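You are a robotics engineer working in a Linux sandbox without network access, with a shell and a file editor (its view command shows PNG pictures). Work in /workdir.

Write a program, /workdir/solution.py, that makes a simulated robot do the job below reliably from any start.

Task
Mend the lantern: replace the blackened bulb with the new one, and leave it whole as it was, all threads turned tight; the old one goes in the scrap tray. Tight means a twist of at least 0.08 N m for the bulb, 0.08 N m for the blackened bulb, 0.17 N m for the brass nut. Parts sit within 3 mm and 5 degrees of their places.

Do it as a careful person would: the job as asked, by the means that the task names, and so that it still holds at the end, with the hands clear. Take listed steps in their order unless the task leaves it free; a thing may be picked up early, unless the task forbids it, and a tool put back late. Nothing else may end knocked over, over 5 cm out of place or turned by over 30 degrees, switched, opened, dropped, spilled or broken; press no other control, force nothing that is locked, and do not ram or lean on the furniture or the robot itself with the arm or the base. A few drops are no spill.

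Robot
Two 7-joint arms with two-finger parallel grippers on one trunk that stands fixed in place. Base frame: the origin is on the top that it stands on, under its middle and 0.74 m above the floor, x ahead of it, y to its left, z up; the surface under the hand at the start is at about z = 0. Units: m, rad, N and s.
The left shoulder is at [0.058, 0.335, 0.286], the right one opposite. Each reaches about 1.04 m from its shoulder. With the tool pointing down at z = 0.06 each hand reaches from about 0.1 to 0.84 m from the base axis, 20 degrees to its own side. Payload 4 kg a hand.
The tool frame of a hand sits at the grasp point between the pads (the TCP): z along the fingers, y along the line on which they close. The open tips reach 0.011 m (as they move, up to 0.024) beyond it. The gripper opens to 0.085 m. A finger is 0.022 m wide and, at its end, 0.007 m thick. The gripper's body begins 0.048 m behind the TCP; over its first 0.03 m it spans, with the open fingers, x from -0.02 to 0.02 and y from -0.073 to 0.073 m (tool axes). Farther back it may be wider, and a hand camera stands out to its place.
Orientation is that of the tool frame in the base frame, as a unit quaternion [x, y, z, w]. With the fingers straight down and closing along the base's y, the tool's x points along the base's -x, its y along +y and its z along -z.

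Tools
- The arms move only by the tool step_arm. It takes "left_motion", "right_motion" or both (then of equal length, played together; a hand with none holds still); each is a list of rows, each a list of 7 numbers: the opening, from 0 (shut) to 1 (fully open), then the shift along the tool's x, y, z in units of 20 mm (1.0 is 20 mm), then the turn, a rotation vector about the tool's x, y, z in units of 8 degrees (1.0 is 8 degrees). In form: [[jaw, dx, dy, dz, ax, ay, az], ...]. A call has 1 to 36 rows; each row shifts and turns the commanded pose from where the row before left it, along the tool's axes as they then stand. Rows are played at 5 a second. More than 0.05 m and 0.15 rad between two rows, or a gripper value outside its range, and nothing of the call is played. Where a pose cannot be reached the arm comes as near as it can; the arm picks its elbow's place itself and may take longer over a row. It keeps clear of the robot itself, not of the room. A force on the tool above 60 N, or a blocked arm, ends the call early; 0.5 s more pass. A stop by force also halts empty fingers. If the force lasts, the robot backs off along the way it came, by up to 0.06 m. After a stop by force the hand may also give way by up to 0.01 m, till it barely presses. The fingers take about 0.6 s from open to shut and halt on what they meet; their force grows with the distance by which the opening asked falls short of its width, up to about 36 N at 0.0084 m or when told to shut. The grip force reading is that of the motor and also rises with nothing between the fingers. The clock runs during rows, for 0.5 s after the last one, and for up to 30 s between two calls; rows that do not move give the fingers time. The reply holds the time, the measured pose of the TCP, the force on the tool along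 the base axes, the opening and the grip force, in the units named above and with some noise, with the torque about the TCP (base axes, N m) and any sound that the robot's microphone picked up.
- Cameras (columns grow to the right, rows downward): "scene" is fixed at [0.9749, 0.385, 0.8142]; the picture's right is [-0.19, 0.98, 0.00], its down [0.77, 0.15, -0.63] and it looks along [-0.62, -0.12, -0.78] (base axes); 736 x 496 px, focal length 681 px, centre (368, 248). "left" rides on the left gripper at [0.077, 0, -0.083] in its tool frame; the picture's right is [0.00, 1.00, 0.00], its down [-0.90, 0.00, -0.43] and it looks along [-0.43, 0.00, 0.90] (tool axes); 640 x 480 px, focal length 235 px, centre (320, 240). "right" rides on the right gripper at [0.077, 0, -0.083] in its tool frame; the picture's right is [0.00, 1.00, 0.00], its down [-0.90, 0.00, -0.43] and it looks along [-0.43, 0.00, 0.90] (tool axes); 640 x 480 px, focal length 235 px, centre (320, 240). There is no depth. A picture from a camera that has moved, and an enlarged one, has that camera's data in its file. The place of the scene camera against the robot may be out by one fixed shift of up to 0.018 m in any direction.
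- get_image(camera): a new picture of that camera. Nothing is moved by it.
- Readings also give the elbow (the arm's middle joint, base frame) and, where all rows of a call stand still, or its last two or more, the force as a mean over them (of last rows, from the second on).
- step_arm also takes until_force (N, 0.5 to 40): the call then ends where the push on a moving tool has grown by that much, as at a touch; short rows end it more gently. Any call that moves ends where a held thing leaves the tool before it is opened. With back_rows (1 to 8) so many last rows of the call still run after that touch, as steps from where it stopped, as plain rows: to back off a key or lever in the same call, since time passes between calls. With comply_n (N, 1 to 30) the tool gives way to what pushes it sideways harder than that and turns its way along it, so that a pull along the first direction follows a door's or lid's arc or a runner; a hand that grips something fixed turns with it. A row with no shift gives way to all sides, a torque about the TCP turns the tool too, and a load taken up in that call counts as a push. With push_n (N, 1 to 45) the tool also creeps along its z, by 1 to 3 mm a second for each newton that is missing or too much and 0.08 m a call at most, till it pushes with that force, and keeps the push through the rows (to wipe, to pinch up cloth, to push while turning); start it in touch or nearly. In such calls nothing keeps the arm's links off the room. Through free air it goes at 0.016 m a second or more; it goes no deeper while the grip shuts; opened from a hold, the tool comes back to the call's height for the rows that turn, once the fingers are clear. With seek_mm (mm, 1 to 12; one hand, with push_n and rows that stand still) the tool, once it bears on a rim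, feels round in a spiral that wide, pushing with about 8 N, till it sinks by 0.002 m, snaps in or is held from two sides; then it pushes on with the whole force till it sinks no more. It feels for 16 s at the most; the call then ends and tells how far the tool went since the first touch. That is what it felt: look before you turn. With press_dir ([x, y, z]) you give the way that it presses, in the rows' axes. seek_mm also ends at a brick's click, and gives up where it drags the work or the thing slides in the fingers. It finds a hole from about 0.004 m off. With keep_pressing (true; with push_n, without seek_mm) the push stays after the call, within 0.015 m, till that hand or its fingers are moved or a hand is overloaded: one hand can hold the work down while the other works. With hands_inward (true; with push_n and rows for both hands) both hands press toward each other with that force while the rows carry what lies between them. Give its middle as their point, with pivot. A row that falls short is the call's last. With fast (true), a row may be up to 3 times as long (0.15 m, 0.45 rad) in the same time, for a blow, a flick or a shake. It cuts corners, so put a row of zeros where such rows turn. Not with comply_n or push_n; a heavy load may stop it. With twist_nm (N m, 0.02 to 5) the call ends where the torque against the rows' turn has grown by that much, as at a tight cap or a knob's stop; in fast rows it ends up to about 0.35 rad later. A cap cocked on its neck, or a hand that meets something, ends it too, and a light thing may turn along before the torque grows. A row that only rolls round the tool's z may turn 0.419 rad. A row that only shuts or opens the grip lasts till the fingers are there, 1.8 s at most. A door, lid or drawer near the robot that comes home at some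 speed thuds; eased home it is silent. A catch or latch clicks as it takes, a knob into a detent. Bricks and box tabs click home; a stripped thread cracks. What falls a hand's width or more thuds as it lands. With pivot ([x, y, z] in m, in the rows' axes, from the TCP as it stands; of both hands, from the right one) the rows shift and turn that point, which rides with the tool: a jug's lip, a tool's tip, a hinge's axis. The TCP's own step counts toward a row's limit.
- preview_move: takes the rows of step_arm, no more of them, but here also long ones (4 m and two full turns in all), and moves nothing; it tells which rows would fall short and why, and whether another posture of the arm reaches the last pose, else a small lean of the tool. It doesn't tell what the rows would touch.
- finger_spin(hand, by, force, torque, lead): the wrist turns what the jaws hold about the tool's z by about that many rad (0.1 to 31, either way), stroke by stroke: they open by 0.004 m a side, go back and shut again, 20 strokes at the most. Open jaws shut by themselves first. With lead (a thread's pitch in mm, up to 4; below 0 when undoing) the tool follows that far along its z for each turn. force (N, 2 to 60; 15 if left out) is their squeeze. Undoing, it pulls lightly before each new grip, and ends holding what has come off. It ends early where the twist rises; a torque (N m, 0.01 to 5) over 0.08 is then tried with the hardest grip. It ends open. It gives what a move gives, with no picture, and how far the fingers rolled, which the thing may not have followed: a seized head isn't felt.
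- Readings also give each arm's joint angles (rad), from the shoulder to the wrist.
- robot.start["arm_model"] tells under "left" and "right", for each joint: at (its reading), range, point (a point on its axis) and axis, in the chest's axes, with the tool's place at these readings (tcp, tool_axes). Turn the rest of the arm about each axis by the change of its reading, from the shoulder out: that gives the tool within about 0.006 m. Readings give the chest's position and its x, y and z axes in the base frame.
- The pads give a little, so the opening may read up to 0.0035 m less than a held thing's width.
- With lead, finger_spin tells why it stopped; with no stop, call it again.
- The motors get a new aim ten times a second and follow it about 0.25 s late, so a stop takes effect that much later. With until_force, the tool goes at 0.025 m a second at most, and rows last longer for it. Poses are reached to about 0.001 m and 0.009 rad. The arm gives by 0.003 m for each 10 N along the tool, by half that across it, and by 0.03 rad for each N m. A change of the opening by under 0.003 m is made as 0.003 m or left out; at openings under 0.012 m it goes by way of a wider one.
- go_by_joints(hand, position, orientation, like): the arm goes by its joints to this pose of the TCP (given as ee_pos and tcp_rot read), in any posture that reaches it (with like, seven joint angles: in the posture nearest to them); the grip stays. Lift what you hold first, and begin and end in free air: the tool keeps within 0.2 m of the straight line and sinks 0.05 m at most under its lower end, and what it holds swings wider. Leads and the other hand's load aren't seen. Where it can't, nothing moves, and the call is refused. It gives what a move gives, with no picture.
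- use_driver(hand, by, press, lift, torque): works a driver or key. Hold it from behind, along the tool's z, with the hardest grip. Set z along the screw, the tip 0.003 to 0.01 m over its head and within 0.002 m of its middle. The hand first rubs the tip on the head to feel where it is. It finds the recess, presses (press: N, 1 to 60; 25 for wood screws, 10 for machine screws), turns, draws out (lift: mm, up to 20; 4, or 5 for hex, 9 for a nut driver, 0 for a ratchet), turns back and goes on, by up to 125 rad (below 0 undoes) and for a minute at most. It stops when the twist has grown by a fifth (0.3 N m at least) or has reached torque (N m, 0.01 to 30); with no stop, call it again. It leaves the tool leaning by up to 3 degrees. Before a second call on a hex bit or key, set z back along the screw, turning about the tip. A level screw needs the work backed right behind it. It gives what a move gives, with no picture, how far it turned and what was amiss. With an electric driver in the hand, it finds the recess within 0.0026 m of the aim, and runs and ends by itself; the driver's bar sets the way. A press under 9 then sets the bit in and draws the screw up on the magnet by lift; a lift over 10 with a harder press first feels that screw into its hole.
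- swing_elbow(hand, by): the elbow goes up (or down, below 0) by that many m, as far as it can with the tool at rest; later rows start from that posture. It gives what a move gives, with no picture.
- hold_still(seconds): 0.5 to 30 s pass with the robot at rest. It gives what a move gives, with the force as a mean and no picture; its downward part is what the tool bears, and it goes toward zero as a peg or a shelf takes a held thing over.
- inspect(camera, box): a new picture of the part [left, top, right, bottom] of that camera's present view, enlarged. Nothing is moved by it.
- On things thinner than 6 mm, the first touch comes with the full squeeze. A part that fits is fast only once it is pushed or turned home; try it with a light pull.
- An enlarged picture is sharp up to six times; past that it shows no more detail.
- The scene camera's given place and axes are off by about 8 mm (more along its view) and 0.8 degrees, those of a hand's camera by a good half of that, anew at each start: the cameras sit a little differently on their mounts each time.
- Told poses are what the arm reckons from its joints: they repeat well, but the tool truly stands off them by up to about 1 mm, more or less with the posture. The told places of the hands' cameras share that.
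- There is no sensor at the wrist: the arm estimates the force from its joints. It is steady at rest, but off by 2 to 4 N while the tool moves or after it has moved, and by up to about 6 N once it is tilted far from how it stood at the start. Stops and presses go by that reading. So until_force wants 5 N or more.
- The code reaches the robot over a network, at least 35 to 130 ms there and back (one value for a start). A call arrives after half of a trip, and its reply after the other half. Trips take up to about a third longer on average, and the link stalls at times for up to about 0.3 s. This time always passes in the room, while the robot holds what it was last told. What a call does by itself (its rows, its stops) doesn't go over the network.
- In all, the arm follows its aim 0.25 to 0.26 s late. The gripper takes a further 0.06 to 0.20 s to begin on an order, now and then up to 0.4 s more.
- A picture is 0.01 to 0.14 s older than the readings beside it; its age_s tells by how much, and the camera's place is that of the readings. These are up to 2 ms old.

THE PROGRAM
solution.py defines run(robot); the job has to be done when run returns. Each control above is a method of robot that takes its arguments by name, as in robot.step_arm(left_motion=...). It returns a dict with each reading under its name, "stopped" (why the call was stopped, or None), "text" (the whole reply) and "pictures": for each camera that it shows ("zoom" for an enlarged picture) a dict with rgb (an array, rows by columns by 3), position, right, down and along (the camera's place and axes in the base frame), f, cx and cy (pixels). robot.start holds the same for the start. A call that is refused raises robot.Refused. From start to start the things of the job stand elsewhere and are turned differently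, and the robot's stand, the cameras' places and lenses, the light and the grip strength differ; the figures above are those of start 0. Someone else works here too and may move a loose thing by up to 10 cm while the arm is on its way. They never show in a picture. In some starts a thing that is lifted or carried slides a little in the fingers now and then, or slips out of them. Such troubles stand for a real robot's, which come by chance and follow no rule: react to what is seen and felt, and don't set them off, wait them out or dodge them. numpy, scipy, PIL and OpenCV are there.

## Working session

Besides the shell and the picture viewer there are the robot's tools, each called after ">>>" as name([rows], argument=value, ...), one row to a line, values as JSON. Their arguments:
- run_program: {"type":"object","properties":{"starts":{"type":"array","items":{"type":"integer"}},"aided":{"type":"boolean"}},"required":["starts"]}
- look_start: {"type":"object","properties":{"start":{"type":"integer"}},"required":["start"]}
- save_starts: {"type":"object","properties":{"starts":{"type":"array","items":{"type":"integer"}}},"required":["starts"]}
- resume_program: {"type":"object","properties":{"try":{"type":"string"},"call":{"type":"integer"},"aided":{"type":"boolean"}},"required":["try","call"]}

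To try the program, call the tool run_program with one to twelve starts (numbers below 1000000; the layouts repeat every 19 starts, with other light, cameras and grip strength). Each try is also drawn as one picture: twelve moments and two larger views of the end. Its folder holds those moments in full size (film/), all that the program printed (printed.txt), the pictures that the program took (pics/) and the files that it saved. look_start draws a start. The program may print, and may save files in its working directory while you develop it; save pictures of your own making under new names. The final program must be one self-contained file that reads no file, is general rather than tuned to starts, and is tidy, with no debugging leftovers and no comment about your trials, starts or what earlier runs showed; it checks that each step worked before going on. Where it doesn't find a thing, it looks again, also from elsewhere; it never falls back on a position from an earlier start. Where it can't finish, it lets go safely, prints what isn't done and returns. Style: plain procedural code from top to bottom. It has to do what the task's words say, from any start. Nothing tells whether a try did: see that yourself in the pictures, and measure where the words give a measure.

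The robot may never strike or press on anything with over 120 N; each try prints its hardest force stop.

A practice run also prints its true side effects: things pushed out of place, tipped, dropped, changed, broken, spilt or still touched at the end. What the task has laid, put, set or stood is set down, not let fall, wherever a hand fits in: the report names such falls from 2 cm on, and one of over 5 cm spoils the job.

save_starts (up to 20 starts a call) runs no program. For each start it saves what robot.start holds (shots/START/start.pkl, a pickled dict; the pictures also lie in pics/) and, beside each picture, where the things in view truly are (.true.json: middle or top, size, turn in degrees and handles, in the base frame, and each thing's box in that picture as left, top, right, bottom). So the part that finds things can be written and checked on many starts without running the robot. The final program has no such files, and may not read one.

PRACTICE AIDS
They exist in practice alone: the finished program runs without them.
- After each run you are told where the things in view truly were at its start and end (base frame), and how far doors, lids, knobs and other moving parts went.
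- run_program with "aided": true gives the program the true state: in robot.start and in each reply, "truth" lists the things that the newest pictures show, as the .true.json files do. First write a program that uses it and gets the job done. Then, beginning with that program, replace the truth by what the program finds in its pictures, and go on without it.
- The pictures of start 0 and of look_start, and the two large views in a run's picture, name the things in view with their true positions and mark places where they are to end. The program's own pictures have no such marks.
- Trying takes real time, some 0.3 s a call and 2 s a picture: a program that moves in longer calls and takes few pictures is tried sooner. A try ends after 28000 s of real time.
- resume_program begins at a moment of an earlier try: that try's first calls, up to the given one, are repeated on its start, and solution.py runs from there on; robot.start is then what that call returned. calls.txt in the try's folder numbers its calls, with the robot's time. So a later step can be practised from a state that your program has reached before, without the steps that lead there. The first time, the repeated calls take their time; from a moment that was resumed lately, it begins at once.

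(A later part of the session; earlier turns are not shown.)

>>> run_program(starts=[0,2,5,6,9,12,14,17], aided=true)

```text
start 0: the program ran to its end; ended at 1069 s after 430 calls; force stops 0; side effects: none; picture: runs/015_start0/film.png
truly, at the start (base frame, m): glass globe middle [0.389, 0.247, 0.103], turned 45.0 degrees; wire cage middle [0.389, 0.247, 0.12], turned 45.0 degrees; bulb middle [0.488, 0.386, 0.016], turned 7.0 degrees; brass nut middle [0.342, 0.201, 0.067], turned 45.0 degrees; brass nut middle [0.436, 0.294, 0.067], turned 45.0 degrees; blackened bulb middle [0.389, 0.247, 0.098], turned 45.0 degrees; scrap tray top [0.567, 0.527, 0.004], turned -126.0 degrees; leaflet middle [0.278, 0.534, 0.133], turned 40.0 degrees; scrap tray middle [0.567, 0.527, 0.015], turned 54.0 degrees; bulb block middle [0.565, 0.313, 0.012], turned 70.0 degrees
truly, at the end (base frame, m): glass globe middle [0.389, 0.246, 0.103], turned -45.0 degrees; wire cage middle [0.389, 0.248, 0.12], turned 45.0 degrees; bulb middle [0.389, 0.247, 0.098], turned -47.0 degrees; brass nut middle [0.342, 0.201, 0.067], turned 132.0 degrees; brass nut middle [0.436, 0.294, 0.067], turned -174.0 degrees; blackened bulb middle [0.563, 0.515, 0.021], turned -37.0 degrees; scrap tray top [0.567, 0.527, 0.004], turned -126.0 degrees; leaflet middle [0.278, 0.534, 0.133], turned 40.0 degrees; scrap tray middle [0.567, 0.527, 0.015], turned 54.0 degrees
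Done.

start 2: the program ran to its end; ended at 242 s after 119 calls; force stops 0; side effects: none; picture: runs/015_start2/film.png
truly, at the start (base frame, m): glass globe middle [0.247, -0.389, 0.103], turned -45.0 degrees; wire cage middle [0.247, -0.389, 0.12], turned -45.0 degrees; bulb middle [0.359, -0.549, 0.016], turned -19.0 degrees; brass nut middle [0.201, -0.342, 0.067], turned -45.0 degrees; brass nut middle [0.294, -0.436, 0.067], turned -45.0 degrees; blackened bulb middle [0.247, -0.389, 0.098], turned -45.0 degrees; scrap tray top [0.493, -0.608, 0.004], turned 137.0 degrees; leaflet middle [0.39, -0.189, 0.133], turned -55.0 degrees; scrap tray middle [0.493, -0.608, 0.015], turned -43.0 degrees; bulb block middle [0.267, -0.618, 0.012], turned -44.0 degrees
truly, at the end (base frame, m): glass globe middle [0.247, -0.389, 0.103], turned -45.0 degrees; wire cage middle [0.247, -0.389, 0.12], turned -45.0 degrees; bulb middle [0.359, -0.549, 0.016], turned -19.0 degrees; brass nut middle [0.238, -0.316, 0.064], turned 90.0 degrees; brass nut middle [0.294, -0.436, 0.067], turned -45.0 degrees; blackened bulb middle [0.247, -0.389, 0.098], turned -45.0 degrees; scrap tray top [0.493, -0.608, 0.004], turned 137.0 degrees; leaflet middle [0.39, -0.189, 0.133], turned -55.0 degrees; scrap tray middle [0.493, -0.608, 0.015], turned -43.0 degrees; bulb block middle [0.267, -0.618, 0.012], turned -44.0 degrees
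Not done: stopped in row 12 (left hand): the arm was blocked (upper arm on something outside); the commanded pose is now the measured one.

start 5: the program ran to its end; ended at 752 s after 312 calls; force stops 0; side effects: none; picture: runs/015_start5/film.png
truly, at the start (base frame, m): glass globe middle [0.247, -0.389, 0.103], turned -45.0 degrees; wire cage middle [0.247, -0.389, 0.12], turned -45.0 degrees; bulb middle [0.383, -0.488, 0.016], turned -91.0 degrees; brass nut middle [0.201, -0.342, 0.067], turned -45.0 degrees; brass nut middle [0.294, -0.436, 0.067], turned -45.0 degrees; blackened bulb middle [0.247, -0.389, 0.098], turned -45.0 degrees; scrap tray top [0.527, -0.559, 0.004], turned 139.0 degrees; leaflet middle [0.346, -0.12, 0.133], turned -51.0 degrees; scrap tray middle [0.527, -0.559, 0.015], turned -41.0 degrees; bulb block middle [0.234, -0.609, 0.012], turned -45.0 degrees
truly, at the end (base frame, m): glass globe middle [0.248, -0.388, 0.103], turned -43.0 degrees; wire cage middle [0.389, -0.699, 0.064], turned -41.0 degrees; bulb middle [0.247, -0.389, 0.098], turned -114.0 degrees; brass nut middle [0.239, -0.315, 0.064], turned 106.0 degrees; brass nut middle [0.258, -0.462, 0.064], turned 85.0 degrees; blackened bulb middle [0.511, -0.553, 0.02], turned 52.0 degrees; scrap tray top [0.527, -0.559, 0.004], turned 139.0 degrees; bulb block middle [0.234, -0.609, 0.012], turned -45.0 degrees; leaflet middle [0.348, -0.12, 0.133], turned -51.0 degrees; scrap tray middle [0.527, -0.559, 0.015], turned -41.0 degrees
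Not done: the right hand finds no clear way.

start 6: the program ran to its end; ended at 759 s after 270 calls; force stops 0; side effects: lantern globe is still touched; picture: runs/015_start6/film.png
truly, at the start (base frame, m): glass globe middle [0.389, 0.248, 0.103], turned 45.0 degrees; wire cage middle [0.389, 0.248, 0.12], turned 45.0 degrees; bulb middle [0.61, 0.212, 0.016], turned -99.0 degrees; brass nut middle [0.342, 0.201, 0.067], turned 45.0 degrees; brass nut middle [0.436, 0.294, 0.067], turned 45.0 degrees; blackened bulb middle [0.389, 0.248, 0.098], turned 45.0 degrees; scrap tray top [0.515, 0.459, 0.004], turned -150.0 degrees; leaflet middle [0.253, 0.561, 0.133], turned 55.0 degrees; scrap tray middle [0.515, 0.459, 0.015], turned 30.0 degrees; bulb block middle [0.651, 0.395, 0.012], turned 68.0 degrees
truly, at the end (base frame, m): glass globe middle [0.389, 0.273, 0.162], turned 40.0 degrees; wire cage middle [0.143, 0.037, 0.064], turned 129.0 degrees; bulb middle [0.389, 0.248, 0.098], turned -119.0 degrees; brass nut middle [0.316, 0.238, 0.064], turned -119.0 degrees; brass nut middle [0.398, 0.321, 0.064], turned 27.0 degrees; blackened bulb middle [0.537, 0.44, 0.021], turned 48.0 degrees; scrap tray top [0.516, 0.439, 0.004], turned -152.0 degrees; scrap tray middle [0.516, 0.439, 0.015], turned 28.0 degrees; bulb block middle [0.651, 0.395, 0.012], turned 68.0 degrees; leaflet middle [0.253, 0.561, 0.133], turned 55.0 degrees
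Trying again: the left hand lost what it held.
Not done: the globe catches on the bulb.

start 9: the program ran to its end; ended at 1211 s after 513 calls; force stops 0; side effects: none; picture: runs/015_start9/film.png
truly, at the start (base frame, m): glass globe middle [0.247, -0.389, 0.103], turned -45.0 degrees; wire cage middle [0.247, -0.389, 0.12], turned -45.0 degrees; bulb middle [0.21, -0.576, 0.016], turned -37.0 degrees; brass nut middle [0.201, -0.342, 0.067], turned -45.0 degrees; brass nut middle [0.294, -0.436, 0.067], turned -45.0 degrees; blackened bulb middle [0.247, -0.389, 0.098], turned -45.0 degrees; scrap tray top [0.517, -0.557, 0.004], turned 155.0 degrees; leaflet middle [0.394, -0.202, 0.133], turned -48.0 degrees; scrap tray middle [0.517, -0.557, 0.015], turned -25.0 degrees; bulb block middle [0.405, -0.649, 0.012], turned -48.0 degrees
truly, at the end (base frame, m): glass globe middle [0.249, -0.389, 0.103], turned -45.0 degrees; wire cage middle [0.248, -0.389, 0.12], turned -45.0 degrees; bulb middle [0.247, -0.389, 0.099], turned 58.0 degrees; brass nut middle [0.201, -0.342, 0.067], turned 74.0 degrees; brass nut middle [0.294, -0.436, 0.067], turned 3.0 degrees; blackened bulb middle [0.507, -0.553, 0.021], turned -115.0 degrees; scrap tray top [0.517, -0.557, 0.004], turned 155.0 degrees; bulb block middle [0.405, -0.649, 0.012], turned -48.0 degrees; scrap tray middle [0.517, -0.557, 0.015], turned -25.0 degrees; leaflet middle [0.394, -0.202, 0.133], turned -48.0 degrees
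Done.

start 12: the program ran to its end; ended at 982 s after 419 calls; force stops 0; side effects: lantern nut0 is still touched; picture: runs/015_start12/film.png
truly, at the start (base frame, m): glass globe middle [0.247, -0.389, 0.103], turned -45.0 degrees; wire cage middle [0.247, -0.389, 0.12], turned -45.0 degrees; bulb middle [0.242, -0.6, 0.016], turned -94.0 degrees; brass nut middle [0.201, -0.342, 0.067], turned -45.0 degrees; brass nut middle [0.294, -0.436, 0.067], turned -45.0 degrees; blackened bulb middle [0.247, -0.389, 0.098], turned -45.0 degrees; scrap tray top [0.467, -0.507, 0.004], turned 150.0 degrees; leaflet middle [0.45, -0.158, 0.133], turned -53.0 degrees; scrap tray middle [0.467, -0.507, 0.015], turned -30.0 degrees; bulb block middle [0.328, -0.665, 0.012], turned -84.0 degrees
truly, at the end (base frame, m): glass globe middle [0.247, -0.389, 0.103], turned -45.0 degrees; wire cage middle [0.248, -0.388, 0.12], turned -45.0 degrees; bulb middle [0.247, -0.389, 0.098], turned -91.0 degrees; brass nut middle [0.201, -0.342, 0.072], turned -63.0 degrees; brass nut middle [0.294, -0.436, 0.067], turned 49.0 degrees; blackened bulb middle [0.476, -0.509, 0.02], turned -75.0 degrees; scrap tray top [0.467, -0.507, 0.004], turned 150.0 degrees; leaflet middle [0.45, -0.158, 0.133], turned -53.0 degrees; scrap tray middle [0.467, -0.507, 0.015], turned -30.0 degrees; bulb block middle [0.328, -0.665, 0.012], turned -84.0 degrees
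Not done: the left hand fell short of its path.

start 14: the program ran to its end; ended at 39 s after 46 calls; force stops 0; side effects: none; picture: runs/015_start14/film.png
truly, at the start (base frame, m): glass globe middle [0.247, -0.389, 0.103], turned -45.0 degrees; wire cage middle [0.247, -0.389, 0.12], turned -45.0 degrees; bulb middle [0.377, -0.521, 0.016], turned 101.0 degrees; brass nut middle [0.201, -0.342, 0.067], turned -45.0 degrees; brass nut middle [0.294, -0.436, 0.067], turned -45.0 degrees; blackened bulb middle [0.247, -0.389, 0.098], turned -45.0 degrees; scrap tray top [0.542, -0.496, 0.004], turned 131.0 degrees; leaflet middle [0.389, -0.169, 0.133], turned -29.0 degrees; scrap tray middle [0.542, -0.496, 0.015], turned -49.0 degrees; bulb block middle [0.308, -0.631, 0.012], turned -55.0 degrees
truly, at the end (base frame, m): glass globe middle [0.247, -0.389, 0.103], turned -45.0 degrees; wire cage middle [0.247, -0.389, 0.12], turned -45.0 degrees; bulb middle [0.377, -0.521, 0.016], turned 101.0 degrees; brass nut middle [0.201, -0.342, 0.067], turned -45.0 degrees; brass nut middle [0.294, -0.436, 0.067], turned -45.0 degrees; blackened bulb middle [0.247, -0.389, 0.098], turned -45.0 degrees; scrap tray top [0.542, -0.496, 0.004], turned 131.0 degrees; leaflet middle [0.389, -0.169, 0.133], turned -29.0 degrees; bulb block middle [0.308, -0.631, 0.012], turned -55.0 degrees; scrap tray middle [0.542, -0.496, 0.015], turned -49.0 degrees
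Not done: the left camera does not see the nuts well enough.

start 17: the program ran to its end; ended at 1114 s after 463 calls; force stops 0; side effects: none; picture: runs/015_start17/film.png
truly, at the start (base frame, m): glass globe middle [0.247, -0.389, 0.103], turned -45.0 degrees; wire cage middle [0.247, -0.389, 0.12], turned -45.0 degrees; bulb middle [0.26, -0.567, 0.016], turned -107.0 degrees; brass nut middle [0.201, -0.342, 0.067], turned -45.0 degrees; brass nut middle [0.294, -0.436, 0.067], turned -45.0 degrees; blackened bulb middle [0.247, -0.389, 0.098], turned -45.0 degrees; scrap tray top [0.535, -0.459, 0.004], turned 136.0 degrees; bulb block middle [0.452, -0.574, 0.012], turned -46.0 degrees; leaflet middle [0.384, -0.144, 0.133], turned -55.0 degrees; scrap tray middle [0.535, -0.459, 0.015], turned -44.0 degrees
truly, at the end (base frame, m): glass globe middle [0.247, -0.388, 0.103], turned -45.0 degrees; wire cage middle [0.249, -0.389, 0.12], turned -45.0 degrees; bulb middle [0.247, -0.389, 0.098], turned 73.0 degrees; brass nut middle [0.201, -0.342, 0.067], turned 0.0 degrees; brass nut middle [0.294, -0.436, 0.067], turned -6.0 degrees; blackened bulb middle [0.526, -0.471, 0.02], turned 93.0 degrees; scrap tray top [0.535, -0.459, 0.004], turned 136.0 degrees; bulb block middle [0.452, -0.574, 0.012], turned -46.0 degrees; leaflet middle [0.384, -0.144, 0.133], turned -55.0 degrees; scrap tray middle [0.535, -0.459, 0.015], turned -44.0 degrees
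Done.
```

```bash
cd /workdir; ls; ls runs | tail -20; cat src/00_sizes.py src/10_motion.py
```

```text
dev
old
pics
runs
shots
solution.py
src
start0
011_start34
011_start35
011_start37
013_start0
013_start2
013_start5
014_start0
014_start12
014_start2
014_start5
014_start6
014_start9
015_start0
015_start12
015_start14
015_start17
015_start2
015_start5
015_start6
015_start9
"""Mend the lantern: nuts, cage and globe off, bulb exchanged, everything back and tight."""
import cv2
import numpy as np
from scipy import ndimage
from scipy.optimize import least_squares
from scipy.spatial.transform import Rotation

UP = np.array([0.0, 0.0, 1.0])
FULL_OPENING = 0.085
ROW_SHIFT, ROW_TURN = 0.02, np.radians(8)
MAP_CELL, MAP_REACH = 0.004, 1.4

# Sizes of the parts, and their heights over the table in the whole lantern.
DISH_RADIUS, DISH_TOP, DISH_FLOOR = 0.121, 0.068, 0.056
STUD_RADIUS = 0.066
NUT_RADIUS, NUT_TOP, NUT_THREAD, NUT_PITCH = 0.01237, 0.075, 0.0062, 0.001
TAB_THICKNESS, TAB_HOLE, KNOB_WIDTH = 0.003, 0.0035, 0.0215
GLOBE_RADIUS, GLOBE_SHOULDER = 0.029, 0.076
BULB_RADIUS, BULB_LENGTH, BULB_GLASS, BULB_PITCH = 0.0165, 0.079, 0.053, 0.0036
BULB_SEATED, BULB_LOOSE, SOCKET_TOP = 0.058, 0.070, 0.086
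TRAY_TOP, TRAY_FLOOR = 0.03, 0.004
LEAFLET_LENGTH, LEAFLET_DEPTH, LEAFLET_TOP = 0.42, 0.2, 0.27

# How the parts are held: the tool's height over the part's foot, and the jaws' openings.
CAGE_HOLD, GLOBE_HOLD, BULB_HOLD = 0.137, 0.072, 0.068
NUT_LEAN, NUT_DEPTH, NUT_SWEEP = np.radians(15), 0.019, np.radians([17, 42])
NUT_CLEAR, NUT_ROLL, NUT_GRIP = 0.032, 0.028, 0.018
BULB_CLEAR, BULB_GRIP = 0.046, 0.026
GLOBE_CLEAR, GLOBE_GRIP = 0.08, 0.054

state = {}


class Trouble(Exception):
    """A step did not work."""


class Slipped(Trouble):
    """The fingers do not hold what they should."""


# ---------------------------------------------------------------- geometry

def unit(angle):
    return np.array([np.cos(angle), np.sin(angle), 0.0])


def heading_of(vector):
    return np.arctan2(vector[1], vector[0])


def wrap(angle):
    return (angle + np.pi) % (2 * np.pi) - np.pi


def at_height(point, z):
    return np.array([point[0], point[1], z])


def gap(a, b):
    return np.hypot(a[..., 0] - b[..., 0], a[..., 1] - b[..., 1])


def turned(vector):
    return Rotation.from_rotvec(vector).as_matrix()


def turn_of(matrix):
    return Rotation.from_matrix(matrix).as_rotvec()


def attitude(heading, lean=0.0):
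    """Fingers down, the camera away from heading, the wrist leaning toward it."""
    return turned(heading * UP) @ np.diag([-1.0, 1.0, -1.0]) @ turned([0.0, lean, 0.0])


def heading_and_swing(axes):
    pivot = np.cross(-UP, axes[:, 2])
    sine = np.linalg.norm(pivot)
    swing = pivot / max(sine, 1e-9) * np.arctan2(sine, -axes[2, 2])
    return heading_of((turned(-swing) @ axes)[:, 1]) - np.pi / 2, swing


def circle(middle, radius, count=24):
    return np.array([middle + radius * unit(2 * np.pi * i / count) for i in range(count)])


def lattice(low, high):
    sides = [np.linspace(a, b, 2 + int((b - a) / 0.012)) for a, b in zip(low, high)]
    return np.stack(np.meshgrid(*sides), -1).reshape(-1, 3)


def disc(radius, cell, size=None):
    steps = np.arange(-round((size or radius) / cell), round((size or radius) / cell) + 1) * cell
    return (np.hypot(*np.meshgrid(steps, steps)) <= radius).astype(np.float32)


# ---------------------------------------------------------------- moving

def command(control, **arguments):
    reply = getattr(state["robot"], control)(**arguments)
    state["now"].update(reply)
    return reply


def reading(hand, name):
    return np.array(state["now"][f"{hand}_{name}"])


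def pose(hand):
    return reading(hand, "ee_pos"), Rotation.from_quat(reading(hand, "tcp_rot")).as_matrix()


def shoulder(hand):
    points = state["robot"].start["arm_model"][hand]["point"]
    return at_height(points[0], points[1][2]) + state["now"]["chest position"]


def rows_along(start, path, longest, widest=0.147):
    """Rows through (place, axes, opening) points, in whole steps of 0.1 mm and 1 mrad."""
    place, axes = start
    rows = []
    for goal, goal_axes, opening in path:
        count = max(np.linalg.norm(goal - place) / longest, np.linalg.norm(turn_of(axes.T @ goal_axes)) / widest)
        for left in range(max(1, int(np.ceil(count))), 0, -1):
            shift = np.round(axes.T @ (goal - place) / left, 4)
            turn = np.round(turn_of(axes.T @ goal_axes) / left, 3)
            place, axes = place + axes @ shift, axes @ turned(turn)
            rows.append([float(x) for x in (opening / FULL_OPENING, *shift / ROW_SHIFT, *turn / ROW_TURN)])
    return rows


def follow(hand, path, start=None, longest=0.04, **options):
    """Play a path; true if it ended at the touch or twist that was asked for."""
    rows = rows_along(start or pose(hand), path, longest)
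    state["opening"][hand] = path[-1][2]
    for first in range(0, len(rows), 36):
        reply = command("step_arm", **{f"{hand}_motion": rows[first:first + 36]}, **options)
        why = reply["stopped"] or ""
        if "left the tool" in why:
            raise Slipped(f"the {hand} hand lost what it held")
        if "out of reach" in reply["text"]:
            raise Trouble(f"the {hand} hand fell short of its path")
        if "asked" in why:
            return True
        if why:
            raise Trouble(why)
    return False


def move(hand, place, axes=None, opening=None, **options):
    axes = pose(hand)[1] if axes is None else axes
    return follow(hand, [(place, axes, state["opening"][hand] if opening is None else opening)], **options)


def rise(hand, by, **options):
    return move(hand, pose(hand)[0] + by * UP, **options)


def set_opening(hand, opening):
    move(hand, *pose(hand), opening)
    return float(reading(hand, "gripper_width"))


def in_reach(hand, poses):
    rows = rows_along(pose(hand), [(*each, state["opening"][hand]) for each in poses], longest=9, widest=9)
    return "every row is in reach" in state["robot"].preview_move(**{f"{hand}_motion": rows})["text"]


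def arm_spans(hand, place, axes):
    """Whether the wrist of this pose lies at a workable distance from the shoulder."""
    return 0.238 < np.linalg.norm(place - 0.31 * axes[:, 2] - shoulder(hand)) < 0.728


# ---------------------------------------------------------------- keeping clear

def tip_reach(opening):
    return np.sqrt(0.0572 ** 2 - (opening / 2 - 0.0057) ** 2) - 0.0335


def hand_points(opening):
    """Points that fill the fingers, their links, the camera and the wrist, in the tool's frame."""
    tip, pad = tip_reach(opening), opening / 2
    half = np.vstack([lattice(*box) for box in (
        ((-0.011, pad, tip - 0.01), (0.011, pad + 0.008, tip)),
        ((-0.011, pad, tip - 0.044), (0.011, pad + 0.013, tip - 0.01)),
        ((-0.0135, 0, -0.04), (0.0135, pad + 0.031, tip - 0.044)),
        ((-0.0195, 0, -0.09), (0.0195, 0.06 + 0.155 * opening, -0.04)),
        ((-0.053, 0, -0.122), (0.098, 0.015, -0.084)),
        ((-0.0375, 0, -0.14), (0.0375, 0.0375, -0.103)),
        ((-0.05, 0, -0.36), (0.075, 0.05, -0.138)))])
    return np.vstack([half, half * [1, -1, 1]])


def map_cells(points):
    return np.round((np.asarray(points)[:, :2] + MAP_REACH) / MAP_CELL).astype(np.int32)


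def height_map(margin, without=()):
    """How high things stand over each cell of the table, each widened by the margin."""
    heights = np.zeros((round(2 * MAP_REACH / MAP_CELL),) * 2, np.float32)
    slabs = [slab for name, thing in state["things"].items() if name not in without for slab in thing]
    for outline, top in sorted(slabs, key=lambda slab: slab[1]):
        cv2.fillConvexPoly(heights, cv2.convexHull(map_cells(outline)), float(top))
    return cv2.dilate(heights, disc(margin, MAP_CELL).astype(np.uint8))


def headroom(heights, points, place, axes):
    spots = place + points @ axes.T
    columns, rows = map_cells(spots).T
    return (spots[:, 2] - heights[rows, columns]).min()


def crossings(hand, start, goal):
    """Ways from one pose to another: the wrist unwinding first, then round the other way."""
    (first, swing), (last, goal_swing) = heading_and_swing(start[1]), heading_and_swing(goal[1])
    bearing, goal_bearing = (heading_of(each[0] - shoulder(hand)) for each in (start, goal))
    roll = reading(hand, "joint angles")[6] * (1 if hand == "right" else -1)
    wound = roll + wrap(first - bearing - np.pi - roll)
    best = wrap(last - goal_bearing - np.pi) - wound + wrap(goal_bearing - bearing)
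    for spin in (best, best - np.copysign(2 * np.pi, best)):
        count = max(gap(start[0], goal[0]) / 0.035, abs(spin) / 0.28, np.linalg.norm(goal_swing - swing) / 0.14)
        yield [(start[0] + s * (goal[0] - start[0]), turned(swing + s * (goal_swing - swing)) @ attitude(first + s * spin))
               for s in np.linspace(0, 1, 2 + min(int(count), 28))]


def try_travel(hand, place, axes, then=()):
    """Go up, over everything and down to a pose, if that and the poses after it are in reach."""
    heights = height_map(0.012, without=[hand])
    points = np.vstack([hand_points(state["opening"][hand]), *state["load"][hand]])
    for way in crossings(hand, pose(hand), (place, axes)):
        least = ndimage.maximum_filter1d([p[2] + 0.018 - headroom(heights, points, p, a) for p, a in way], 3)
        least = np.minimum(np.maximum.accumulate(least), np.maximum.accumulate(least[::-1])[::-1])
        way = [(at_height(p, max(p[2], z)), a) for (p, a), z in zip(way, least)]
        if least.max() < 0.5 and in_reach(hand, [*way, (place, axes), *then]):
            if way[0][0][2] > pose(hand)[0][2] + 0.002:
                move(hand, *way[0])
            follow(hand, [(*each, state["opening"][hand]) for each in way[1:]])
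            if way[-1][0][2] > place[2] + 0.002:
                move(hand, place, axes)
            return True
    return False


def travel_to_any(hand, poses, above=0.0):
    """Travel to a height above the first of these poses that can be reached, and return that pose."""
    for place, axes in poses:
        if arm_spans(hand, place, axes) and try_travel(hand, place + above * UP, axes, [(place, axes)]):
            return place, axes
    raise Trouble(f"the {hand} hand finds no clear way")


def travel(hand, place, axes, above=0.0):
    travel_to_any(hand, [(place, axes)], above)
```

```bash
cd /workdir; cat src/50_common.py src/60_nuts.py
```

```text
# ---------------------------------------------------------------- holding and placing

def grip(hand, opening, width, load):
    """Shut on a thing of this width; load is the room it takes up, in the tool's frame."""
    if abs(set_opening(hand, opening) - width) > 0.004:
        raise Slipped(f"the {hand} hand missed its grip")
    state["load"][hand] = [load]


def let_go(hand, opening):
    state["load"][hand] = []
    set_opening(hand, opening)


def close_in(hand, place, axes):
    """Bring the open fingers down round a thing."""
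    move(hand, at_height(place, pose(hand)[0][2]), axes)
    if move(hand, place, axes, until_force=8):
        rise(hand, 0.03)
        raise Slipped(f"the {hand} hand came down on something")


def feel_down(hand, depth):
    """Sink gently till something is touched; the tool's height there."""
    if not rise(hand, -depth, longest=0.002, until_force=6):
        raise Slipped(f"the {hand} hand felt nothing under it")
    return pose(hand)[0][2]


def lower_into(hand, place, axes, rim, spacing):
    """Lower the held thing into its seat at this pose; while it lands on the rim, try round about."""
    def land(offset):
        over = min(landings, default=place[2] + 0.006) + rim + 0.003
        rise(hand, over - pose(hand)[0][2], longest=0.005)
        for _ in range(3):
            if gap(pose(hand)[0], place + offset) > 0.0003:
                move(hand, at_height(place + offset, over), axes)
        return feel_down(hand, over - place[2] + 0.012)

    offsets = [np.zeros(3), *circle(np.zeros(3), spacing, 6), *circle(np.zeros(3), 2 * spacing, 12)]
    landings = []
    for offset in offsets:
        landings.append(land(offset))
        if min(landings) < place[2] + 0.45 * rim or np.ptp(landings) > 0.6 * rim:
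            if landings[-1] < min(landings) + 0.3 * rim or land(offsets[np.argmin(landings)]) < min(landings) + 0.3 * rim:
                return
    raise Trouble("it does not go into its seat")


def with_retries(step, *arguments):
    """Do a step, and begin it anew each time that a grip fails."""
    for _ in range(4):
        try:
            return step(*arguments)
        except Slipped as slip:
            print(f"Trying again: {slip}.")
            command("hold_still", seconds=1.0)
    raise Trouble("a grip fails again and again")


def roomy(poses, opening, without=(), margins=(0.02, 0.01, 0.004)):
    """Those poses at which the hand touches nothing, the ones with most room first."""
    poses, points = list(poses), hand_points(opening)
    for margin in margins:
        heights = height_map(margin, without)
        clear = [headroom(heights, points, *each) > 0.002 for each in poses]
        yield from (each for each, ok in zip(poses, clear) if ok)
        poses = [each for each, ok in zip(poses, clear) if not ok]


def headings_near(hand, count=12):
    """Headings all round, those nearest to the hand's own first."""
    turns = sorted((wrap(2 * np.pi * i / count) for i in range(count)), key=abs)
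    return [heading_and_swing(pose(hand)[1])[0] + turn for turn in turns]


def look_from_above(hand, middle, z, reach=None):
    """Look with the camera as nearly straight over middle as the arm gets, and the tool at the height z."""
    poses = [(at_height(middle, z) + 0.077 * unit(heading), attitude(heading)) for heading in headings_near(hand)]
    poses += [(within_reach(hand, at_height(middle, z)), attitude(heading)) for heading in headings_near(hand, 4)]
    travel_to_any(hand, roomy(poses, state["opening"][hand], [hand], [0.012]))
    return look(hand, None if reach is None else middle, reach)


def within_reach(hand, place):
    """The nearest place at the same height that the hand reaches with its fingers down."""
    away, up = at_height(place - shoulder(hand), 0.0), place[2] + 0.31 - shoulder(hand)[2]
    distance = np.linalg.norm(away)
    return place + away * (np.clip(distance, 0.19, np.sqrt(0.71 ** 2 - up ** 2)) / distance - 1)


def parking_poses(hand, radius, hold, opening):
    """Poses that stand the held thing on bare table, out of the way of the work."""
    grid, bare = state["table"]
    columns, rows = map_cells(grid.reshape(-1, 3)).T
    free = bare & (height_map(0.008, [hand])[rows, columns] == 0).reshape(bare.shape)
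    room, away = ndimage.distance_transform_edt(free) * MAP_CELL - radius, gap(grid, shoulder(hand))
    score = 1 + 5 * np.minimum(room, 0.035) + np.minimum(gap(grid, state["lantern"]), 0.28) - 0.5 * away
    for spot in state["spots"].values():
        score += np.minimum(gap(grid, spot), 0.2)
    spots = peaks(score * (room > 0) * (away > 0.3) * (away < 0.67), grid, 0, 0.04, 8)
    return roomy([(at_height(spot, hold), attitude(heading)) for spot in spots for heading in headings_near(hand, 4)],
                 opening, [hand], [0.012])


def rest(hand):
    """Park a hand where it leaves the lantern to the other one."""
    if hand == state["main"]:
        place = at_height(shoulder(hand) + 0.55 * unit(state["outward"]), 0.34)
        heading = state["outward"] + np.radians(135)
    else:
        bearing = heading_of(state["robot"].start[f"{hand}_ee_pos"] - shoulder(hand))
        place, heading = at_height(shoulder(hand) + 0.32 * unit(bearing), 0.38), bearing + np.pi
    travel_to_any(hand, [(place, attitude(each)) for each in (heading, *headings_near(hand, 4))])
    state["things"][hand] = [(circle(place, 0.09), 1.0)]


def take_turn(hand):
    """Make this hand the one that works at the lantern."""
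    if state["working"] != hand:
        rest(state["working"])
        state["working"] = hand


def lantern_stands(*slabs):
    state["things"]["lantern"] = [(circle(state["lantern"], radius), top) for radius, top in slabs]


# ---------------------------------------------------------------- getting to know the table

def find_lantern():
    """Choose the hand that does most of the work and bring it over the lantern."""
    for hand in ("left", "right"):
        rise(hand, max(0.0, 0.36 - pose(hand)[0][2]))
        state["things"][hand + " stand"] = [(circle(shoulder(hand), 0.052), 0.36)]
    for _ in range(2):
        scene = mounted(command("get_image", camera="scene")["pictures"]["scene"], np.zeros(6))
        for guess in dishes_in(scene, np.array([0.3, 0.0, 0.0]), 0.8):
            hand, other = sorted(("left", "right"), key=lambda each: gap(shoulder(each), guess))
            state.update(main=hand, working=hand, helper=other)
            rest(other)
            for turn in np.radians([150, 90, 210, 270]):
                axes = attitude(heading_of(guess - shoulder(hand)) + turn)
                if not try_travel(hand, within_reach(hand, at_height(guess, 0.35)), axes):
                    continue
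                guess = (dishes_in(look(hand), guess, 0.35) or [guess])[0]
                middle = at_height(guess, NUT_TOP)
                tops = [top for top, _ in nuts_in(look(hand, middle, 0.12), middle, 0.1)]
                if len(tops) == 2 and abs(gap(*tops) - 2 * STUD_RADIUS) < 0.012:
                    return note_lantern(tops)
    raise Trouble("the lantern is not to be seen")


def note_lantern(tops):
    state["tops"] = sorted(tops, key=np.linalg.norm)
    state["lantern"] = at_height(np.mean(tops, axis=0), 0.0)
    state["outward"] = heading_of(state["tops"][1] - state["tops"][0])
    state["things"]["dish"] = [(circle(state["lantern"], DISH_RADIUS + 0.001), DISH_TOP),
                               (circle(state["lantern"], 0.088), NUT_TOP)]
    lantern_stands((0.045, 0.15), (0.03, 0.165), (0.013, 0.184))


def calibrate(hand):
    """Sight both nuts from several sides and heights to learn how the hand's camera sits."""
    middle, sightings = at_height(state["lantern"], NUT_TOP), []
    for z, turn in ((0.34, 90), (0.225, 90), (0.225, 180), (0.225, 270), (0.34, 270)):
        if try_travel(hand, within_reach(hand, at_height(middle, z)), attitude(state["outward"] + np.radians(turn))):
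            view = look(hand, middle, 0.1)
            for index, top in enumerate(state["tops"]):
                sightings += [(view, index, project(view, seen)) for seen, _ in nuts_in(view, top, 0.025)[:1]]
    if len(sightings) >= 6:
        state["mount"][hand], tops, misfit = solve_mount(sightings, state["tops"])
        if misfit < 0.0006:
            return tops
    raise Trouble(f"the {hand} camera does not see the nuts well enough")


def survey():
    """Map the bare table and what stands on it."""
    hand, lantern, outward = state["main"], state["lantern"], state["outward"]
    views = []
    for out, turn in ((0.0, 270), (0.0, 90), (0.33, 90)):
        if try_travel(hand, within_reach(hand, at_height(lantern + out * unit(outward), 0.35)), attitude(outward + np.radians(turn))):
            views.append(look(hand))
    grid = level_grid(lantern, 0.7, 0.0, MAP_CELL)
    bare = np.any([bare_table_in(view, grid) for view in views], axis=0)
    labels, _ = ndimage.label(~bare)
    state["table"] = grid, bare | (np.bincount(labels.ravel())[labels] * MAP_CELL ** 2 < 0.0004)
    state["things"]["leaflet"] = leaflet_in(views, lantern)
    note_coloured_things(views[-1])
    trays = [tray for tray in (tray_in(view, lantern, 0.6) for view in views) if tray is not None]
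    whites = [spot for view in views[::-1] for spot in white_things_in(view, lantern, 0.55) if on_open_table(spot)]
    if not trays or not whites:
        raise Trouble("the tray or the new bulb is not to be seen")
    state["tray"] = trays[-1]
    note_spot("bulb", whites[0], 0.05, 2 * BULB_RADIUS)


def note_coloured_things(view):
    state["things"]["coloured"] = [(patch, TRAY_TOP) for patch in coloured_things_in(view, state["lantern"], 0.55)]


def note_spot(name, spot, radius, top):
    state["spots"][name] = at_height(spot, 0.0)
    state["things"][name] = [(circle(spot, radius), top)]


def on_open_table(spot):
    """Whether there is table about this spot, and neither the leaflet nor an arm's stand on it."""
    grid, bare = state["table"]
    column, row = map_cells([spot])[0]
    return bare[gap(grid, spot) < 0.07].mean() > 0.1 and height_map(0.01, ["dish", "coloured", *state["spots"]])[row, column] == 0


def prepare():
    find_lantern()
    note_lantern(calibrate(state["main"]))
    survey()
    state["nuts"] = [plan_nut(top) for top in state["tops"]]


# ---------------------------------------------------------------- the nuts

def stance(top, heading):
    """The leaning pose whose fingertips hold the nut with this top, beside the cage."""
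    axes = attitude(heading, NUT_LEAN)
    return top - 0.005 * UP - NUT_DEPTH * axes[:, 2], axes


def plan_nut(top):
    """The hand that turns a nut, the headings it sweeps between, and where the nut waits on the dish."""
    outward = heading_of(top - state["lantern"])
    for hand in (state["main"], state["helper"]):
        bearing = heading_of(top - shoulder(hand))
        for side in sorted((1, -1), key=lambda each: np.cos(outward + each * NUT_SWEEP.mean() - bearing)):
            near, far = outward + side * NUT_SWEEP
            if all(arm_spans(hand, *stance(top, heading)) for heading in (near, far)):
                waiting = at_height(state["lantern"] + 0.074 * unit(outward + side * np.radians(38)), NUT_TOP - TAB_THICKNESS)
                return dict(hand=hand, stud=top, near=near, far=far, waiting=waiting, radius=NUT_RADIUS, height=0.0)
    raise Trouble("a nut is out of reach")


def see_nut(nut, guess, reach=0.01):
    """The nut's top as the hand sees it near a guess; its size in the picture gives its distance."""
    for _ in range(2):
        view = look(nut["hand"], guess, reach + 0.018)
        for top, radius in nuts_in(view, guess, reach):
            return view["place"] + (top - view["place"]) * nut["radius"] / radius, top, radius
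    raise Slipped("a nut is not where it should be")


def on_stud(nut):
    return nut["stud"] + nut["height"] * UP


def measure_nut(nut):
    """How far the nut stands over its tight place."""
    move(nut["hand"], *stance(on_stud(nut), nut["far"]), NUT_CLEAR)
    top = see_nut(nut, on_stud(nut))[0]
    if gap(top, nut["stud"]) > 0.003:
        raise Slipped("a nut is off its stud")
    nut["height"] = float(np.clip(top[2] - NUT_TOP, 0, NUT_THREAD))
    return top[2] - NUT_TOP


def stroke_nut(nut, way, count):
    """Turn the nut by gripping, sweeping and going back open; way is 1 to undo it and -1 to do it up."""
    hand, headings = nut["hand"], np.linspace(*sorted((nut["near"], nut["far"]))[::way], 4)
    sweep = [stance(on_stud(nut), heading) for heading in headings]
    stroke = [(*each, NUT_GRIP) for each in sweep] + [(*each, NUT_CLEAR) for each in sweep[::-1]]
    for first in range(0, count, 4):
        move(hand, *sweep[0], NUT_CLEAR)
        follow(hand, stroke * min(4, count - first), start=sweep[0])


def roll_nut(nut, way, count):
    """Spin the loose nut by drawing one pad along it and the other one back, a sixth of a turn at most each time."""
    hand, (place, axes) = nut["hand"], stance(on_stud(nut), nut["near"])
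    out, aside = unit(nut["near"]), 0.0034 * way * unit(nut["near"] + np.pi / 2)
    corners = [(0.009, -1), (0.003, -1), (-0.003, -1), (-0.003, 1), (0.003, 1), (0.009, 1)]
    loop, home = [(place + a * out + b * aside, axes, NUT_ROLL) for a, b in corners], place + 0.009 * out
    move(hand, place, axes, NUT_CLEAR)
    for first in range(0, count, 5):
        move(hand, home, axes, NUT_ROLL)
        follow(hand, loop * min(5, count - first) + [(home, axes, NUT_ROLL)], start=(home, axes))
    move(hand, place, axes, NUT_CLEAR)


def grip_nut(nut):
    grip(nut["hand"], NUT_GRIP, 2 * NUT_RADIUS, lattice((-0.013, -0.013, 0.012), (0.013, 0.013, 0.032)))


def is_free(nut):
    """Pull lightly at the nut, and let it down again."""
    hand, (place, axes) = nut["hand"], stance(on_stud(nut), nut["far"])
    move(hand, place, axes, NUT_CLEAR)
    grip_nut(nut)
    start = pose(hand)[0]
    free = not rise(hand, 0.005, longest=0.0013, until_force=8) and pose(hand)[0][2] > start[2] + 0.003
    if not free:
        let_go(hand, NUT_CLEAR)
    return free


def undo_nut(nut):
    """Turn the nut off its thread; it ends in the fingers, just over its stud."""
    hand = nut["hand"]
    take_turn(hand)
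    if not state["mount"][hand].any():
        nut["stud"] = min(calibrate(hand), key=lambda top: gap(top, nut["stud"]))
    set_opening(hand, NUT_CLEAR)
    travel(hand, *stance(nut["stud"], nut["far"]), above=0.03)
    close_in(hand, *stance(see_nut(nut, nut["stud"])[1], nut["far"]))
    _, nut["stud"], nut["radius"] = see_nut(nut, nut["stud"])
    stroke_nut(nut, 1, 4)
    for _ in range(4):
        if measure_nut(nut) > NUT_THREAD - 0.002:
            break
        roll_nut(nut, 1, int(5.5 * (NUT_THREAD - 0.001 - nut["height"]) / NUT_PITCH))
    for _ in range(12):
        stroke_nut(nut, 1, int(np.clip(16 * (NUT_THREAD - measure_nut(nut)) / NUT_PITCH + 2, 4, 32)))
        try:
            if is_free(nut):
                nut.update(held=True, lying=on_stud(nut))
                return
        except Slipped:
            let_go(hand, NUT_CLEAR)
    raise Trouble("a nut does not come off")


def stance_at(nut, top):
    """A stance for the nut anywhere on the dish, with the camera beside the cage's knob."""
    headings = heading_of(top - state["lantern"]) + np.radians([21, -21])
    return stance(top, min(headings, key=lambda heading: abs(wrap(heading - (nut["near"] + nut["far"]) / 2))))


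def fetch_nut(nut):
    """Find the loose nut where it was last, or near there, and take hold of it."""
    hand = nut["hand"]
    let_go(hand, NUT_CLEAR)
    for above, reach in ((0.03, 0.02), (0.09, 0.06)):
        travel(hand, *stance_at(nut, nut["lying"]), above=above)
        try:
            nut["lying"] = see_nut(nut, nut["lying"], reach)[0]
            break
        except Slipped:
            continue
    travel(hand, *stance_at(nut, nut["lying"]), above=0.02)
    nut["lying"] = see_nut(nut, nut["lying"])[0]
    close_in(hand, *stance_at(nut, nut["lying"]))
    grip_nut(nut)


def carry_nut(nut, place, axes):
    """Take the held nut over the stud and the knob to a height above a pose."""
    hand = nut["hand"]
    over = stance(nut["stud"] + (NUT_THREAD + 0.014) * UP, 0.0)[0][2]
    try:
        rise(hand, over - pose(hand)[0][2], longest=0.008)
        move(hand, at_height(place, over), axes)
    finally:
        nut["lying"] = at_height(pose(hand)[0] + NUT_DEPTH * pose(hand)[1][:, 2], NUT_TOP)


def park_nut(nut):
    hand = nut["hand"]
    if not nut.pop("held", False):
        fetch_nut(nut)
    carry_nut(nut, *stance_at(nut, nut["waiting"]))
    rise(hand, -0.01)
    feel_down(hand, 0.022)
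    let_go(hand, NUT_CLEAR)
    rise(hand, 0.03)
    nut["lying"] = see_nut(nut, nut["waiting"])[0]


def start_nut(nut):
    """Fetch the nut from the dish and set it on its stud."""
    hand = nut["hand"]
    take_turn(hand)
    fetch_nut(nut)
    nut["height"] = NUT_THREAD
    place, axes = stance(on_stud(nut), nut["far"])
    carry_nut(nut, place, axes)
    held = see_nut(nut, on_stud(nut) + pose(hand)[0] - place)[0] - pose(hand)[0]
    lower_into(hand, on_stud(nut) - held, axes, 0.003, 0.0009)
    let_go(hand, NUT_CLEAR)
    for _ in range(4):
        stroke_nut(nut, -1, 12)
        if measure_nut(nut) < NUT_THREAD - 0.001:
            return
    raise Slipped("a nut does not take its thread")


def tighten_nut(nut):
    """Stroke on until the twist has risen in three strokes running."""
    hand, (first, last) = nut["hand"], sorted((nut["near"], nut["far"]), reverse=True)
    firm = 0
    for _ in range(40):
        move(hand, *stance(on_stud(nut), first), NUT_CLEAR)
        set_opening(hand, NUT_GRIP - 0.004)
        sweep = [(*stance(on_stud(nut), heading), NUT_GRIP - 0.004) for heading in np.linspace(first, last, 7)[1:]]
        firm = firm + 1 if follow(hand, sweep, twist_nm=0.3) else 0
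        set_opening(hand, NUT_CLEAR)
        if firm == 3:
            return
    raise Trouble("a nut does not get tight")


def do_up_nut(nut):
    for _ in range(5):
        roll_nut(nut, -1, int(7 * nut["height"] / NUT_PITCH) + 2)
        if measure_nut(nut) < 0.0005:
            break
    tighten_nut(nut)
    if measure_nut(nut) > 0.001:
        raise Trouble("a nut jams above its seat")
    rise(nut["hand"], 0.04)
```

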